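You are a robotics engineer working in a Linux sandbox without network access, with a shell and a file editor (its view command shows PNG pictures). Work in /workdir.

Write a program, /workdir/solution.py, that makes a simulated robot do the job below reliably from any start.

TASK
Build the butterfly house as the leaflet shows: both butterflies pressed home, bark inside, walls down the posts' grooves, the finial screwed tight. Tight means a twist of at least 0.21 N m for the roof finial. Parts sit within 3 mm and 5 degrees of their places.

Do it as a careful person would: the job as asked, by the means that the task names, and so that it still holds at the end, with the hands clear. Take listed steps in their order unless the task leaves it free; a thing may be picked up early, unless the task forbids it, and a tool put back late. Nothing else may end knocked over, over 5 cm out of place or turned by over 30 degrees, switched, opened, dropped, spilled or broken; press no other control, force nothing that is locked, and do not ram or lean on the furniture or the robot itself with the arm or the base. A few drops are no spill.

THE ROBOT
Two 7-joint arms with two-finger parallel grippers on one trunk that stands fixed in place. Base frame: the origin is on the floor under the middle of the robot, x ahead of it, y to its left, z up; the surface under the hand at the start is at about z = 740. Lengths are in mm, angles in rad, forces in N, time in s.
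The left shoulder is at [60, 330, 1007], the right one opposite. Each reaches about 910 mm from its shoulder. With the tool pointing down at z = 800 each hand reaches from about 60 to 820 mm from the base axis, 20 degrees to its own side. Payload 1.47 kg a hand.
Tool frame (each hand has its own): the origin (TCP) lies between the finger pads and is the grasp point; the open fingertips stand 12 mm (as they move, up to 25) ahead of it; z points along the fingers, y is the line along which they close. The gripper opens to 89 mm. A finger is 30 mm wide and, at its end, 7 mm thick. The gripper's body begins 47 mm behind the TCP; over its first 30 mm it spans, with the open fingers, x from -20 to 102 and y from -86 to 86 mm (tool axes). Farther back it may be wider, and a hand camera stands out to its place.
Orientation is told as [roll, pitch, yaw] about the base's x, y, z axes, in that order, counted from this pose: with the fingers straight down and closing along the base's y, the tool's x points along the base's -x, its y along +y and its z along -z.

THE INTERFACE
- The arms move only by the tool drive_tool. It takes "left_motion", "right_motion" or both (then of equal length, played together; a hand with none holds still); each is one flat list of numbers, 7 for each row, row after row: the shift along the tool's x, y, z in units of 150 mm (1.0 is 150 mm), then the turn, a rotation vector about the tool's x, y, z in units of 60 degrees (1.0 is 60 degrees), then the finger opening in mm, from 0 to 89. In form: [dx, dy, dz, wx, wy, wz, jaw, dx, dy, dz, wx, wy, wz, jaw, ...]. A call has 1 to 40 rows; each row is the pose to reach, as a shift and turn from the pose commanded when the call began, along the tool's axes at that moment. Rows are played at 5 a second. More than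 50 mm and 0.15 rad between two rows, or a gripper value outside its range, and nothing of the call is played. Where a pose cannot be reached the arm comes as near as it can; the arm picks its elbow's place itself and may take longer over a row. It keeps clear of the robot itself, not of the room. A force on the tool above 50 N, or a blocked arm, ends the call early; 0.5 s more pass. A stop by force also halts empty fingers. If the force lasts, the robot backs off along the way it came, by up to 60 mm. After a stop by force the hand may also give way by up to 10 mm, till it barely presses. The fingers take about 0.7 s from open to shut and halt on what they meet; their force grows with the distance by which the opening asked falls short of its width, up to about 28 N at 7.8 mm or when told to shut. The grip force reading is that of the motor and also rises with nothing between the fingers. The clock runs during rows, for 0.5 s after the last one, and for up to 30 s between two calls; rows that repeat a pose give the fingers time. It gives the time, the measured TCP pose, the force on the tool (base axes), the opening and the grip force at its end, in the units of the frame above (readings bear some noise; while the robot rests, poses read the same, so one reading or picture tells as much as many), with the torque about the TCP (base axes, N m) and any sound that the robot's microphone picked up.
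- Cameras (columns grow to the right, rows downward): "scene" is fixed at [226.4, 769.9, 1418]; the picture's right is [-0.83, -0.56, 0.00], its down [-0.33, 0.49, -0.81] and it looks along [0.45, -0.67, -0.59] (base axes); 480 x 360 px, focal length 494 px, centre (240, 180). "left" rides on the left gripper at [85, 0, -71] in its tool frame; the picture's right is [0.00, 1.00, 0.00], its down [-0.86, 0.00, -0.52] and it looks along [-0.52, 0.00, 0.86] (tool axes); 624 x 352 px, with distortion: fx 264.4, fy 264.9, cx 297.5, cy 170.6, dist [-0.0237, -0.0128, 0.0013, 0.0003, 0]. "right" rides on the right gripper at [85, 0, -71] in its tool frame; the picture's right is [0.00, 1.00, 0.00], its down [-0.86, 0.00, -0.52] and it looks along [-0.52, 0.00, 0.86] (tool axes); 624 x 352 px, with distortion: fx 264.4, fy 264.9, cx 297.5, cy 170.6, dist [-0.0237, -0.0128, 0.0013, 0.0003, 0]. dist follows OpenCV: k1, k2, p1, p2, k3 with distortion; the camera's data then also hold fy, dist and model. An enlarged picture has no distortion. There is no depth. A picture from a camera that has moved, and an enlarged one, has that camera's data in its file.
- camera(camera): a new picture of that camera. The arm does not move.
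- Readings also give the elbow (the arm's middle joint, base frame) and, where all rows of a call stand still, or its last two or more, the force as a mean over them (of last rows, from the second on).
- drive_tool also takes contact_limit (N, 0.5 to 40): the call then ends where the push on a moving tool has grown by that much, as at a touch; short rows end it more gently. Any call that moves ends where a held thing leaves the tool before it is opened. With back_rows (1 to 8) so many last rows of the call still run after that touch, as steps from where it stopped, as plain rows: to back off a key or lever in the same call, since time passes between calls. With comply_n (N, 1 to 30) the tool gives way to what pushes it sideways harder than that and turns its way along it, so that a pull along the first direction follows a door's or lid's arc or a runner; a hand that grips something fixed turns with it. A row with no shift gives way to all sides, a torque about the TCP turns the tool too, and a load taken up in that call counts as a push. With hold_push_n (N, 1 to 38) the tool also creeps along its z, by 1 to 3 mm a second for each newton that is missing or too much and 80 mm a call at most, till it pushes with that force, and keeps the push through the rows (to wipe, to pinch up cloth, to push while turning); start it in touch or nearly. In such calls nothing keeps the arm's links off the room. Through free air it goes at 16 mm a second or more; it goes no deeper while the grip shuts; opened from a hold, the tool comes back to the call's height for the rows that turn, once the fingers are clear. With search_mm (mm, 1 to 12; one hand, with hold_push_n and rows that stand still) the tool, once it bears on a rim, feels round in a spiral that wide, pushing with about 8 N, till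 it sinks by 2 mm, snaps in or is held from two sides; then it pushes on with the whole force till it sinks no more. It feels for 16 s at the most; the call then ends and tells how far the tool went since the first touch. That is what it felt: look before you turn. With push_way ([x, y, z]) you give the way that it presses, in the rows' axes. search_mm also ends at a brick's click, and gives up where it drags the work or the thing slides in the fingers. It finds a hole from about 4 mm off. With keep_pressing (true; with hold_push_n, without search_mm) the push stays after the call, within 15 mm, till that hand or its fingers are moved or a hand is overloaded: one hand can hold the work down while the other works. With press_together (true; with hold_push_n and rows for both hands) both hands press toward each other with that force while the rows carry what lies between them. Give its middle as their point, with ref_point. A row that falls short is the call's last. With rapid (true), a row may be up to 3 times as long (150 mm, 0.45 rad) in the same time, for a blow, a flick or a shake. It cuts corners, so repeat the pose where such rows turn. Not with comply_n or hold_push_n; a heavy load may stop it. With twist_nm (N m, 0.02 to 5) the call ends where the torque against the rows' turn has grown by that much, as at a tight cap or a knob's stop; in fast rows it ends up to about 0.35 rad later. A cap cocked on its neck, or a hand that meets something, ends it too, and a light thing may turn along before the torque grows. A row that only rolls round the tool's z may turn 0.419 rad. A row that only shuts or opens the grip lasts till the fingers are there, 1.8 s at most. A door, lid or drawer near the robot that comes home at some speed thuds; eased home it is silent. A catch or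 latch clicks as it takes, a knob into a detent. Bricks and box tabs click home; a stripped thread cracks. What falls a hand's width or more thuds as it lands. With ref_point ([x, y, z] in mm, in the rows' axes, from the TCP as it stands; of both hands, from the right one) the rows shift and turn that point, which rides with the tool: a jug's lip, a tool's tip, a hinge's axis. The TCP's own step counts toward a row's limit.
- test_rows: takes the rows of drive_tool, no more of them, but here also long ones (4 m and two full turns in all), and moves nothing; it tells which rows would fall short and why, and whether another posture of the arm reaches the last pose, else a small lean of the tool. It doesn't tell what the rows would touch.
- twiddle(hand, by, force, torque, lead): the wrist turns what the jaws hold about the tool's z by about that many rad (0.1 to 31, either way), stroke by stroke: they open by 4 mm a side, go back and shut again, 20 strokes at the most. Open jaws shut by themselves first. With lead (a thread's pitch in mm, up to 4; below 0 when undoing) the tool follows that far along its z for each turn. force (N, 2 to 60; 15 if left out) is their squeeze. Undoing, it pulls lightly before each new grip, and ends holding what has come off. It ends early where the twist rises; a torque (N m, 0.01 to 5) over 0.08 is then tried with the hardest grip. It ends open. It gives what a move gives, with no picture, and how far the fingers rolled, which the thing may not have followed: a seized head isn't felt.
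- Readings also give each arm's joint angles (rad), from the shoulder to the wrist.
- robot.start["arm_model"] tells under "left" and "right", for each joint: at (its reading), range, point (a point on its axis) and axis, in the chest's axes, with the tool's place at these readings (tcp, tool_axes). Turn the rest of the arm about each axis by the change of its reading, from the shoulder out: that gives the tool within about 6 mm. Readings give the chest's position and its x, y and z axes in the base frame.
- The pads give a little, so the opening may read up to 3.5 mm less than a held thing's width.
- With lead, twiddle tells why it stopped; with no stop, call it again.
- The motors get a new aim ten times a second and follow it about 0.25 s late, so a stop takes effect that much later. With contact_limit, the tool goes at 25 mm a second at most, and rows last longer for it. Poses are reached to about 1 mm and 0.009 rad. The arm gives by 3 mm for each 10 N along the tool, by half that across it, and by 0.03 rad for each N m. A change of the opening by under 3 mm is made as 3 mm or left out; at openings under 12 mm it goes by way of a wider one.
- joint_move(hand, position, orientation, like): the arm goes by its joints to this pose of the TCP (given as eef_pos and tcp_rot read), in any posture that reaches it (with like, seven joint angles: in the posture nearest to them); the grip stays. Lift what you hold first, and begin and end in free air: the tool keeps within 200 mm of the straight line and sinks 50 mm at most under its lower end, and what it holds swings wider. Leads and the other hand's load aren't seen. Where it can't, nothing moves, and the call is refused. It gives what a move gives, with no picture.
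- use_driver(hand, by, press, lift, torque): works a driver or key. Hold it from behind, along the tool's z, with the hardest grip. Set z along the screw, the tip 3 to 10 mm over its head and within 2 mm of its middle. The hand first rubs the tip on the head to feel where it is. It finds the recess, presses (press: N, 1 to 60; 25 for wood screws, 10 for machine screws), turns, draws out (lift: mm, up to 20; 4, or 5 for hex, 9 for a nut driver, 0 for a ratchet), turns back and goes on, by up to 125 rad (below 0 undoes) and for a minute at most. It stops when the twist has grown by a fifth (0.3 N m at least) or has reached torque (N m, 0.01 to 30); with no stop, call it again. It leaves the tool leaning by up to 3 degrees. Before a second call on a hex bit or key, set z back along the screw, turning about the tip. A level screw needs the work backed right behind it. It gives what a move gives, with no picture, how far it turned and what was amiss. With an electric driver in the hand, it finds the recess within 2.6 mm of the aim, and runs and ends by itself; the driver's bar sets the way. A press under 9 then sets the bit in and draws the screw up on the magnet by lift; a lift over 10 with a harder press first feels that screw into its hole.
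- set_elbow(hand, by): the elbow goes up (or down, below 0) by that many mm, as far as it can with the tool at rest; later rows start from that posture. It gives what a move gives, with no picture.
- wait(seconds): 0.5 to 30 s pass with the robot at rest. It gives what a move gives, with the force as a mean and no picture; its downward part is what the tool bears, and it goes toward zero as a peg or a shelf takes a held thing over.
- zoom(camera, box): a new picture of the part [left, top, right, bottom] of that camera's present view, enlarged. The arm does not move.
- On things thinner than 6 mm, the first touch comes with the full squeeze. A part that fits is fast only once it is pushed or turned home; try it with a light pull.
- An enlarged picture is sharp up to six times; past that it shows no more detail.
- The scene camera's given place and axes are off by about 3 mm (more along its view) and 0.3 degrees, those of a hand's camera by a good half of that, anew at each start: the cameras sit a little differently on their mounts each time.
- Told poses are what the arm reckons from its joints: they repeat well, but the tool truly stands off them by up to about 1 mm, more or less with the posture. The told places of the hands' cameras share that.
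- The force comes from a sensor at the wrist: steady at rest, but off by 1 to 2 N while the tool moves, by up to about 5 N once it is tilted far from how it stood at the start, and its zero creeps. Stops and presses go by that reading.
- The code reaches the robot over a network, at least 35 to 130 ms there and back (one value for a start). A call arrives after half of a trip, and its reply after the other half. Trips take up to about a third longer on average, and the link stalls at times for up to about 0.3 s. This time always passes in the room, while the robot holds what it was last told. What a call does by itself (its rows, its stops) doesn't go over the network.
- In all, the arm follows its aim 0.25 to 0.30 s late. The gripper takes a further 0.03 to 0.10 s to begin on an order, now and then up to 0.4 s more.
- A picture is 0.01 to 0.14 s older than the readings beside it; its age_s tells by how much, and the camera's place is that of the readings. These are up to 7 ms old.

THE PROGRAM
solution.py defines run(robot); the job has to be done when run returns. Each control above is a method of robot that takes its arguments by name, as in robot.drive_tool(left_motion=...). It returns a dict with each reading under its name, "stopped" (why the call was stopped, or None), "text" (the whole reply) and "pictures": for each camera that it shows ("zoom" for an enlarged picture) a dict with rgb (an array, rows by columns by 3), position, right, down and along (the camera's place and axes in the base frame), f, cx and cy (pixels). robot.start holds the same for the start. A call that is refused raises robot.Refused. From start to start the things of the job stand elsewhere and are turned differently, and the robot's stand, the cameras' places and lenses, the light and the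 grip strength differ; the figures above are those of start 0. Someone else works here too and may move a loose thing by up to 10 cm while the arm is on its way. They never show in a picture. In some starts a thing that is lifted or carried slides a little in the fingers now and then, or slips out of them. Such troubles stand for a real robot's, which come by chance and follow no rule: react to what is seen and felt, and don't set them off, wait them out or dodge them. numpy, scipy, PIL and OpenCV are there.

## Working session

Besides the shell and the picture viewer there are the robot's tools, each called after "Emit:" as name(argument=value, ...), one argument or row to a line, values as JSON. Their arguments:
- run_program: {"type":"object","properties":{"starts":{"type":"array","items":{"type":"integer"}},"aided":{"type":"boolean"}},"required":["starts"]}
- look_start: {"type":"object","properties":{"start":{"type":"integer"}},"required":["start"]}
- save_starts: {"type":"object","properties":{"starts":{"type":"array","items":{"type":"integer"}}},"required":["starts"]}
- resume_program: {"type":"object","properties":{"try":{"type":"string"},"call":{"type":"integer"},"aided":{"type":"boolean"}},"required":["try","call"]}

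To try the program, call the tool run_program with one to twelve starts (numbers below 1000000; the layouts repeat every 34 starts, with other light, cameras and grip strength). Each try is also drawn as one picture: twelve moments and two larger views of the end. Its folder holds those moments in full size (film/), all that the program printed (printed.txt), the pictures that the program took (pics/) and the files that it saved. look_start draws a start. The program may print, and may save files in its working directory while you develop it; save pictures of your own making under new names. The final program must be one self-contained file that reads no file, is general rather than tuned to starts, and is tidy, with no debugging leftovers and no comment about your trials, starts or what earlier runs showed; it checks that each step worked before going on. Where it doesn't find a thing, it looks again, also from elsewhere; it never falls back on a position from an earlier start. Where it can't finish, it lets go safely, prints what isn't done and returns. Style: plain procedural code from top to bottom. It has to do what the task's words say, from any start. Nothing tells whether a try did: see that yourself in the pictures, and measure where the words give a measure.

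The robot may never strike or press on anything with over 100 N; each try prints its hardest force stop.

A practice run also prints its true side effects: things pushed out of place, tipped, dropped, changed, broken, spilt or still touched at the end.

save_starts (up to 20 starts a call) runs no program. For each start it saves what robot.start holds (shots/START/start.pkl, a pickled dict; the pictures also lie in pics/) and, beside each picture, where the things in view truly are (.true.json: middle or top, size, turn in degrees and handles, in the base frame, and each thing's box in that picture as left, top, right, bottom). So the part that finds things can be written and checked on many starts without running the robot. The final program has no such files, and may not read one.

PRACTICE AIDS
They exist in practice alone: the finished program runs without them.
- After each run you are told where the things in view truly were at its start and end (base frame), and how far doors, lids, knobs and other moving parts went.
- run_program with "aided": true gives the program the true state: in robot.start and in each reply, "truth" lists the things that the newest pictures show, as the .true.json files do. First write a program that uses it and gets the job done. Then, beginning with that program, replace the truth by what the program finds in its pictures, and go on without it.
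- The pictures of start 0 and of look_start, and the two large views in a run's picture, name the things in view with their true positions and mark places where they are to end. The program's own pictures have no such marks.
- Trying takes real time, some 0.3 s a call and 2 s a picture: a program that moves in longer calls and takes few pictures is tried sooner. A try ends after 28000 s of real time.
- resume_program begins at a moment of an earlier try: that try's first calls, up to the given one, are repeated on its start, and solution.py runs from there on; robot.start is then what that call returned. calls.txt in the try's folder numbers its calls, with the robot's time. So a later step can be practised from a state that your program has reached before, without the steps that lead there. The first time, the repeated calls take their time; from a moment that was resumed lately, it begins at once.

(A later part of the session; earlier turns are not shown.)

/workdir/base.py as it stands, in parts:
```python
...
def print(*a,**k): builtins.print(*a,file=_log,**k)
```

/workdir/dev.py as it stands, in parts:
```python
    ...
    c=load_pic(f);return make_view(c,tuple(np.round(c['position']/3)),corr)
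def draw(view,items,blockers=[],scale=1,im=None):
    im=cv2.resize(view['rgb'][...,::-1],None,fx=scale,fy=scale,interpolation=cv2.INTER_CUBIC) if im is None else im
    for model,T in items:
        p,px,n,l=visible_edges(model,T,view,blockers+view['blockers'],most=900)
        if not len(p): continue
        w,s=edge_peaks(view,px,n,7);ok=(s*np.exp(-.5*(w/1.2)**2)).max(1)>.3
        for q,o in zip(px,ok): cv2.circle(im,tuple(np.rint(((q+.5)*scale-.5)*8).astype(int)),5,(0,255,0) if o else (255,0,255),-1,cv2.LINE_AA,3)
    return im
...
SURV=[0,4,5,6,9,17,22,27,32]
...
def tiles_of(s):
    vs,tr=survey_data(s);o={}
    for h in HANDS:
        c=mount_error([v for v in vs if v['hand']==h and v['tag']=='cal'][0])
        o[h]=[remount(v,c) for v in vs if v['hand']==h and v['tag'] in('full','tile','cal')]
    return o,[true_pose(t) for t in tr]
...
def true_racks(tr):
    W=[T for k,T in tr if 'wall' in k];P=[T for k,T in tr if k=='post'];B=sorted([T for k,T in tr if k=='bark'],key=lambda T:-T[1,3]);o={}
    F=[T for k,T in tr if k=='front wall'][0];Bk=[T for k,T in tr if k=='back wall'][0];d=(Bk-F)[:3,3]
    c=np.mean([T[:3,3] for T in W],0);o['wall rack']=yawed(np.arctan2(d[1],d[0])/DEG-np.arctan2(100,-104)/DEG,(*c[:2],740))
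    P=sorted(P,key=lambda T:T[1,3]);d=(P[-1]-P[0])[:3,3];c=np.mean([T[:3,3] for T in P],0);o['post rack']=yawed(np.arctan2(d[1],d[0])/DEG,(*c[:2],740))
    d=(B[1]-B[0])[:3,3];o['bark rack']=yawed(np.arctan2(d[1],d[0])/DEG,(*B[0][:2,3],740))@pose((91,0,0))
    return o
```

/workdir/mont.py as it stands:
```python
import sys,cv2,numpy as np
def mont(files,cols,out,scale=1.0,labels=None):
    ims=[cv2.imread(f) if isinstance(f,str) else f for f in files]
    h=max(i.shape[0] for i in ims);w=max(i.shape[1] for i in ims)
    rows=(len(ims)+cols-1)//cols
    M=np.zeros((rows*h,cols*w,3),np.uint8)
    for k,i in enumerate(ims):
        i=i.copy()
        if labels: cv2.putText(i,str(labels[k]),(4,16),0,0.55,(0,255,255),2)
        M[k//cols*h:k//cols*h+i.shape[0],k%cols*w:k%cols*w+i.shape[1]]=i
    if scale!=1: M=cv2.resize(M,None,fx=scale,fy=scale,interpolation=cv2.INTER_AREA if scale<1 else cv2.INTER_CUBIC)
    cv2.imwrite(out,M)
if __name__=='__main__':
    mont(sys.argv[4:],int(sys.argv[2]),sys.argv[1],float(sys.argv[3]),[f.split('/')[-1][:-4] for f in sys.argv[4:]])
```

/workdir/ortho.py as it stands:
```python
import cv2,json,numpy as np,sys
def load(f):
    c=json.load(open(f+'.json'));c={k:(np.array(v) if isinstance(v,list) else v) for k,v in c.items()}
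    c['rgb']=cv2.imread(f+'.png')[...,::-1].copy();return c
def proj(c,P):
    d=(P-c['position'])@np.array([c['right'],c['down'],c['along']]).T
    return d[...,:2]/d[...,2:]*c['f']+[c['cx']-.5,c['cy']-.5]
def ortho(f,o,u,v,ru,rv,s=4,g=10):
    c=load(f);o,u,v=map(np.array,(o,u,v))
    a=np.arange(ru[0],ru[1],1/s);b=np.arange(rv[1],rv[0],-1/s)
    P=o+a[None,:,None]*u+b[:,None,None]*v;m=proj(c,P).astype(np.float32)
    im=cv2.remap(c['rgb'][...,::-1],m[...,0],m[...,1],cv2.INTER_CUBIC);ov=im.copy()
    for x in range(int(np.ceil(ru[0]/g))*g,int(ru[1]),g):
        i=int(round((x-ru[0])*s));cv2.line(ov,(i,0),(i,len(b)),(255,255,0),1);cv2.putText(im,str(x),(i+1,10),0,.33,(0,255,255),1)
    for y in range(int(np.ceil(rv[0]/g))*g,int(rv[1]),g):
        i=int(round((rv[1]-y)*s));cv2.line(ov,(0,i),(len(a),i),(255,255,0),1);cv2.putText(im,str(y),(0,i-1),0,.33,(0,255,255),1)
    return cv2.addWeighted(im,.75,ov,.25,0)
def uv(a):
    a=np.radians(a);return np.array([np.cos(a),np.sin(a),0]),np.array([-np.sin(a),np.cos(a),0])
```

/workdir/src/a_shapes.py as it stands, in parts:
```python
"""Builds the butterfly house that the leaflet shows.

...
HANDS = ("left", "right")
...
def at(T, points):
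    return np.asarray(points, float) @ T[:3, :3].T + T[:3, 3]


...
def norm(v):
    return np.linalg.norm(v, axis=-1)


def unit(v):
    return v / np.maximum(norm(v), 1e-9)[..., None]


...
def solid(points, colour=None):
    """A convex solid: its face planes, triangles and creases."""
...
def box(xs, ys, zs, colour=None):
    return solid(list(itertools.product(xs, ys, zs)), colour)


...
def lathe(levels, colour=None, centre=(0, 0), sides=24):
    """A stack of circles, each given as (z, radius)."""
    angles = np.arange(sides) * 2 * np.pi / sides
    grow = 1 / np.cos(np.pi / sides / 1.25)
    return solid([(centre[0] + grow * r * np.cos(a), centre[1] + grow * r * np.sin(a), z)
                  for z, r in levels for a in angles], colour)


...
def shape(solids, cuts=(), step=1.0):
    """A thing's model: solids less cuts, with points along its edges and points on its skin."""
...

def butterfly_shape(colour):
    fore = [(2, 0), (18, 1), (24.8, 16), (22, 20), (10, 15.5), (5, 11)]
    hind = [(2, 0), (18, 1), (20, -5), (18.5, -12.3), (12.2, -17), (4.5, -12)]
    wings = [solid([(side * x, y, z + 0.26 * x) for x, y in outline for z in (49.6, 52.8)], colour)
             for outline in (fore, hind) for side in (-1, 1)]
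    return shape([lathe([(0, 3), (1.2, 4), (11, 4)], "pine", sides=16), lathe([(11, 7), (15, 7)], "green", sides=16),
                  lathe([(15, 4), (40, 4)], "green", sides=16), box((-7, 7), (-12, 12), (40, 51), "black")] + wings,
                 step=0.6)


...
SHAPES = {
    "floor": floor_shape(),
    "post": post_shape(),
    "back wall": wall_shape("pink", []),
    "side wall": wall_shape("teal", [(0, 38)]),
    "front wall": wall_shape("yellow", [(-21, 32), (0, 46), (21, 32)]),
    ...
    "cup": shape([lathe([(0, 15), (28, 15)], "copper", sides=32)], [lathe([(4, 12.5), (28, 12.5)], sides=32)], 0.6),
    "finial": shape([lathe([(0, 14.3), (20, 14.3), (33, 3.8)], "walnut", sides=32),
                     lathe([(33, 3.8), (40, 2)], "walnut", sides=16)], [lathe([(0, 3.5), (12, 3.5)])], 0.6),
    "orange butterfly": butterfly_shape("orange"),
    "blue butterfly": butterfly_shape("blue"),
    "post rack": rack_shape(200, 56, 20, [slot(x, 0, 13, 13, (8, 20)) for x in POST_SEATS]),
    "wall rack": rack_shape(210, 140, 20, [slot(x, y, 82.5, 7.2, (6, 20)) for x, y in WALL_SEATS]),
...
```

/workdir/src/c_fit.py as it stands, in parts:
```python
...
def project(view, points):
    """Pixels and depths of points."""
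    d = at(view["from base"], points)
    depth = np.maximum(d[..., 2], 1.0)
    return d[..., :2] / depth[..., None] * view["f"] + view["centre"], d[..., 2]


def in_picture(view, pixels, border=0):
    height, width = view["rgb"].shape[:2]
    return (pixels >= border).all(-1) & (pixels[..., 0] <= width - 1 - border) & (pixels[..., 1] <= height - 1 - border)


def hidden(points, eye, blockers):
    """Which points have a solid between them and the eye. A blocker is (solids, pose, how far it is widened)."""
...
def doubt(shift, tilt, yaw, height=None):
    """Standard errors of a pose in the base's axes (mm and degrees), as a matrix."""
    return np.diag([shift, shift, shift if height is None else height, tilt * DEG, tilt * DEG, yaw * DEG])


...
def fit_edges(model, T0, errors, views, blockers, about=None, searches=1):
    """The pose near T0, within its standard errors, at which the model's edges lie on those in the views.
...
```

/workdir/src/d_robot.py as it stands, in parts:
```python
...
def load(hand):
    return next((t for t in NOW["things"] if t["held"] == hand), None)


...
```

View /workdir/tmp/a.png

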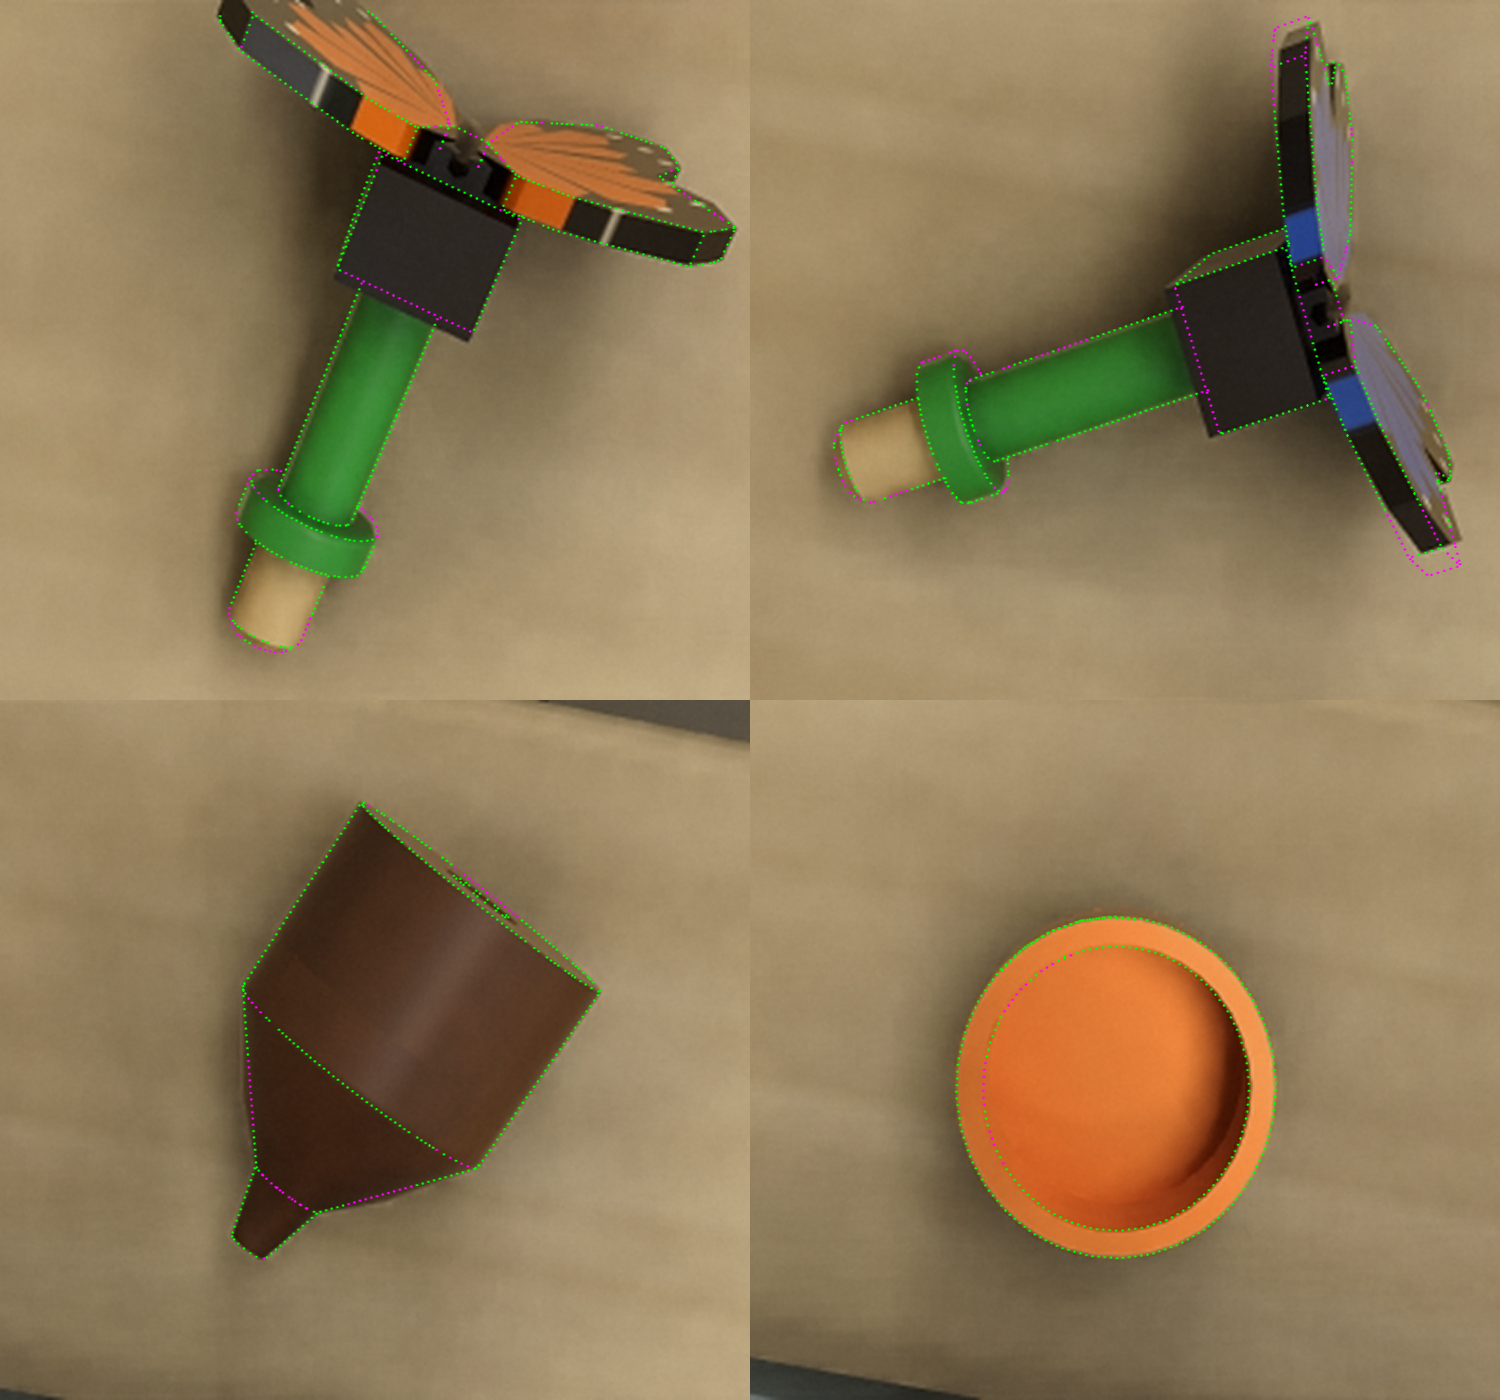

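```bash
cd /workdir; python3 - <<'E'
s=open('/workdir/src/a_shapes.py').read()
s=s.replace('''lathe([(0, 3), (1.2, 4), (11, 4)], "pine", sides=16), lathe([(11, 7), (15, 7)], "green", sides=16),
                  lathe([(15, 4), (40, 4)], "green", sides=16), box((-7, 7), (-12, 12), (40, 51), "black")] + wings,''','''lathe([(0.2, 3), (1.4, 3.9), (11, 3.9)], "pine"), lathe([(11, 6.9), (14.7, 6.9)], "green"),
                  lathe([(14.7, 3.9), (39.2, 3.9)], "green"), box((-7, 7), (-12, 12), (39.2, 51), "black")] + wings,''')
s=s.replace("(20, 14.3), (33, 3.8)]","(20, 14.3), (26, 10), (33, 3.8)]")
open('/workdir/src/a_shapes.py','w').write(s)
E
cat > t3.py <<'E'
from dev import *
best={}
for s in SURV:
    o,tr=tiles_of(s)
    for k,T in tr:
        if 'butterfly' in k and T[2,3]<748:
            for h in HANDS:
                for v in o[h]:
                    if v['f']>700 and in_picture(v,project(v,at(T,SHAPES[k]['corners']))[0],2).all() and not hidden(at(T,[(0,0,55)]),v['eye'],v['blockers']).any():
                        best.setdefault(k,[]).append((unit(v['eye']-T[:3,3])@T[:3,2],s,v,T))
ims=[]
for k in best:
    seen=set()
    for c,s,v,T in sorted(best[k],key=lambda x:-x[0]):
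        if s in seen or len(seen)>1: continue
        seen.add(s)
        r=fit_edges(SHAPES[k],T,doubt(2,1,3,.5),[v],[],searches=2);T=r['pose'];S=10
        a=np.arange(-30,30,1/S);b=np.arange(25,-22,-1/S);A,B=np.meshgrid(a,b)
        im=cv2.remap(v['rgb'][...,::-1],project(v,at(T,np.stack([A,B,52.8+.26*abs(A)],-1)))[0].astype(np.float32),None,cv2.INTER_CUBIC);im=(255*(im/255.)**.6).astype(np.uint8)
        for x in range(-30,30,5): cv2.line(im,((x+30)*S,0),((x+30)*S,470),(255,255,0),1);cv2.putText(im,str(x),((x+30)*S,10),0,.35,(0,0,255))
        for y in range(-20,25,5): cv2.line(im,(0,(25-y)*S),(600,(25-y)*S),(255,255,0),1);cv2.putText(im,str(y),(0,(25-y)*S),0,.35,(0,0,255))
        ims.append(im);print(k,s,c,r['match'])
mont(ims,2,'tmp/a.png')
E
python3 t3.py
```

```text
orange butterfly 32 0.4383422173596745 0.8162061685928416
orange butterfly 17 0.38444010720108385 0.7705512876757004
blue butterfly 22 0.7481106898055675 0.6666633080503345
blue butterfly 5 0.7183068624594326 0.640602196779296
```

View /workdir/tmp/a.png

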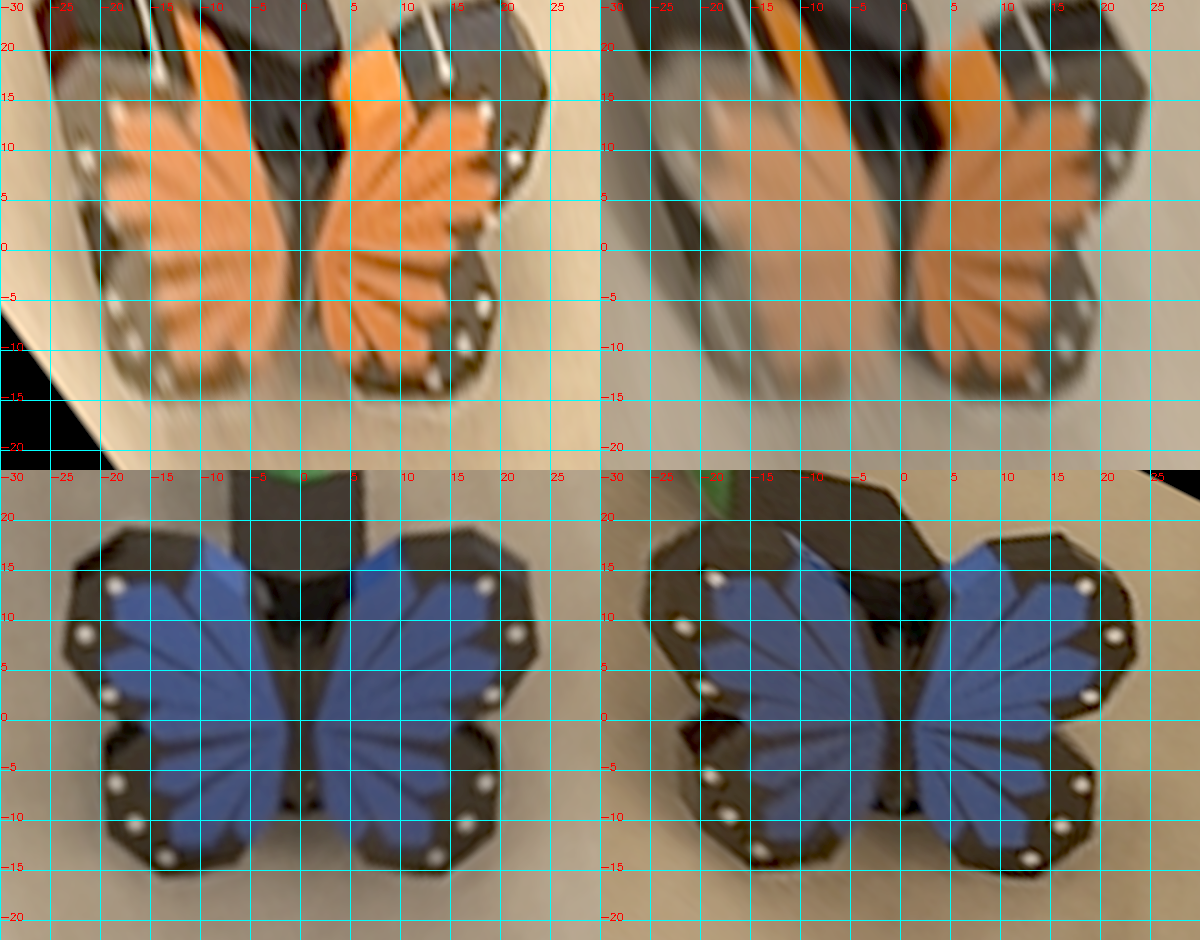

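```bash
cd /workdir; python3 - <<'E'
s=open('/workdir/src/a_shapes.py').read()
s=s.replace('''def butterfly_shape(colour):
    fore = [(2, 0), (18, 1), (24.8, 16), (22, 20), (10, 15.5), (5, 11)]
    hind = [(2, 0), (18, 1), (20, -5), (18.5, -12.3), (12.2, -17), (4.5, -12)]
''','''def butterfly_shape(colour, wing_tip):
    fore = [(1.5, 0), (15, 0.8), *wing_tip, (10.5, 15.5), (5, 10.5)]
    hind = [(1.5, 0), (16, 0.8), (19.5, -5), (18.5, -11.3), (13.5, -15.3), (6, -13.8), (2, -7)]
''')
s=s.replace('butterfly_shape("orange")','butterfly_shape("orange", [(20, 4), (24.6, 16), (21.7, 19.7)])').replace('butterfly_shape("blue")','butterfly_shape("blue", [(19.5, 2), (23.7, 7), (22.5, 13), (17, 16.7)])')
s=s.replace('''    "post rack": rack''','''    "leaflet": shape([solid([(x + 0.5 * up, y, 0.866 * up) for x in (0, 2) for y in (-213, 213) for up in (0, 305)],
                            "paper")], step=2),
    "post rack": rack''')
open('/workdir/src/a_shapes.py','w').write(s)
E
cat > t4.py <<'E'
from dev import *
S={}
LEAF={0:(898,-123,-1)}
def feat(rgb,wood):
    l=np.log((rgb+10)/(wood+10));return np.stack([l.mean(-1),l[...,0]-l[...,1],l[...,1]-l[...,2]],-1)
rng=np.random.default_rng(0)
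for s in SURV:
    o,tr=tiles_of(s);tr=tr+list(true_racks(tr).items())
    for h in HANDS:
        full=o[h][0];G=np.stack(np.broadcast_arrays(np.arange(420,860,8.)[:,None],np.arange(-560,560,8.)[None],740.),-1).reshape(-1,3)
        px=project(full,G)[0];ok=in_picture(full,px)&~hidden(G,full['eye'],full['blockers'])
        wood=np.median(full['smooth'][px[ok,1].astype(int),px[ok,0].astype(int)],0);print(s,h,wood,end=' | ')
        views=o[h][1:];P=[]
        for k,T in tr:
            f=fit_edges(SHAPES[k],T,doubt(1.5,1,1,.7),views,[(SHAPES[j]['solids'],U,0) for j,U in tr if U is not T and norm(U[:3,3]-T[:3,3])<250],searches=1) if 'rack' not in k or 1 else 0
            P.append((k,f['pose'],f['match']))
        B=[(SHAPES[k]['solids'],T,1.5) for k,T,m in P]
        for v in views:
            def add(p,cl,bl,n=None):
                px=project(v,p)[0];ok=in_picture(v,px,1)
                if n is not None: ok&=(unit(v['eye']-p)*n).sum(1)>rng.random(len(p))*.8+.2
                ok[ok]=~hidden(p[ok],v['eye'],bl+v['blockers'])
                c=feat(v['smooth'][np.rint(px[ok,1]).astype(int),np.rint(px[ok,0]).astype(int)],wood)
                for k in set(cl[ok]): S.setdefault(str(k),[]).append(np.c_[c[cl[ok]==k],np.full((cl[ok]==k).sum(),s)])
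            add(G[G[:,0]<850],np.array(['wood']*(G[:,0]<850).sum()),B)
            for i,(k,T,m) in enumerate(P):
                if m>.5: M=SHAPES[k];add(at(T,M['skin']),M['colour'],B[:i]+B[i+1:]+[(M['solids'],T,-.1)],M['normal']@T[:3,:3].T)
    print()
S={k:np.concatenate(v) for k,v in S.items()};pickle.dump(S,open('tmp/colours.pkl','wb'))
E
time python3 t4.py; python3 - <<'E'
import pickle,numpy as np,cv2
S=pickle.load(open('/workdir/tmp/colours.pkl','rb'))
np.set_printoptions(precision=2,suppress=True,linewidth=170)
ims=[]
for k,v in S.items():
    print(k,len(v),np.median(v[:,:3],0),(np.percentile(v[:,:3],84,0)-np.percentile(v[:,:3],16,0))/2)
    im=np.full((200,400,3),255,np.uint8)
    for p in v[np.random.permutation(len(v))[:3000]]:
        c=tuple(int(x) for x in cv2.applyColorMap(np.uint8([[p[3]*7]]),cv2.COLORMAP_JET)[0,0])
        cv2.circle(im,(int(100+p[1]*70),int(100-p[2]*70)),0,c);cv2.circle(im,(int(300+p[1]*70),int(50-p[0]*70)),0,c)
    for x in(100,300): cv2.line(im,(x,0),(x,200),(200,200,200))
    cv2.line(im,(0,100),(200,100),(200,200,200));cv2.line(im,(200,50),(400,50),(200,200,200));cv2.rectangle(im,(0,0),(399,199),(0,0,0));cv2.putText(im,k,(3,14),0,.5,(0,0,0));ims.append(im)
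import sys;sys.path.insert(0,'/workdir')
from mont import mont
mont(ims,4,'/workdir/tmp/a.png')
E
```

```text
0 left [179.91 144.68 106.97] | 0 right [138.27 114.87  86.02] | 
4 left [198.98 168.37 125.29] | 4 right [148.55 119.45  85.  ] | 
5 left [150.82 115.78  75.61] | 5 right [122.64  91.98  59.28] | 
6 left [177.43 142.56 101.67] | 6 right [152.57 120.31  84.95] | 
9 left [228.46 188.2  132.91] | 9 right [175.01 139.76  97.43] | 
17 left [162.21 134.06 105.94] | 17 right [126.45 106.98  84.94] | 
22 left [147.51 122.72  93.87] | 22 right [110.18  89.75  66.96] | 
27 left [132.72 116.44  88.32] | 27 right [111.6   97.18  72.62] | 
32 left [194.69 159.94 115.84] | 32 right [234.19 187.27 135.66] | 
wood 122997 [-0.01 -0.02  0.  ] [0.15 0.02 0.03]
pink 1496 [-0.45  0.41 -0.34] [0.19 0.05 0.03]
teal 1911 [-0.74 -0.8  -0.12] [0.3  0.15 0.05]
slate 27007 [-0.41 -0.22 -0.25] [0.25 0.03 0.02]
ivory 5731 [-0.02 -0.07 -0.1 ] [0.31 0.04 0.07]
yellow 960 [-0.43  0.11  0.9 ] [0.16 0.04 0.24]
cedar 15739 [-0.35  0.25  0.19] [0.16 0.03 0.04]
red 6285 [-0.66  0.89 -0.07] [0.17 0.11 0.05]
bark 8264 [-1.23  0.13  0.03] [0.4  0.04 0.05]
copper 2315 [-0.86  0.52  0.4 ] [0.42 0.16 0.17]
pine 853 [-0.02  0.01  0.11] [0.16 0.02 0.04]
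green 2164 [-0.68 -0.82  0.54] [0.23 0.16 0.12]
black 1836 [-1.19 -0.05 -0.13] [0.38 0.06 0.12]
orange 1093 [-0.85  0.27  0.17] [0.46 0.26 0.26]
blue 1792 [-0.93 -0.13 -0.43] [0.38 0.19 0.39]
real	0m32.236s
user	0m53.020s
sys	0m0.863s
```

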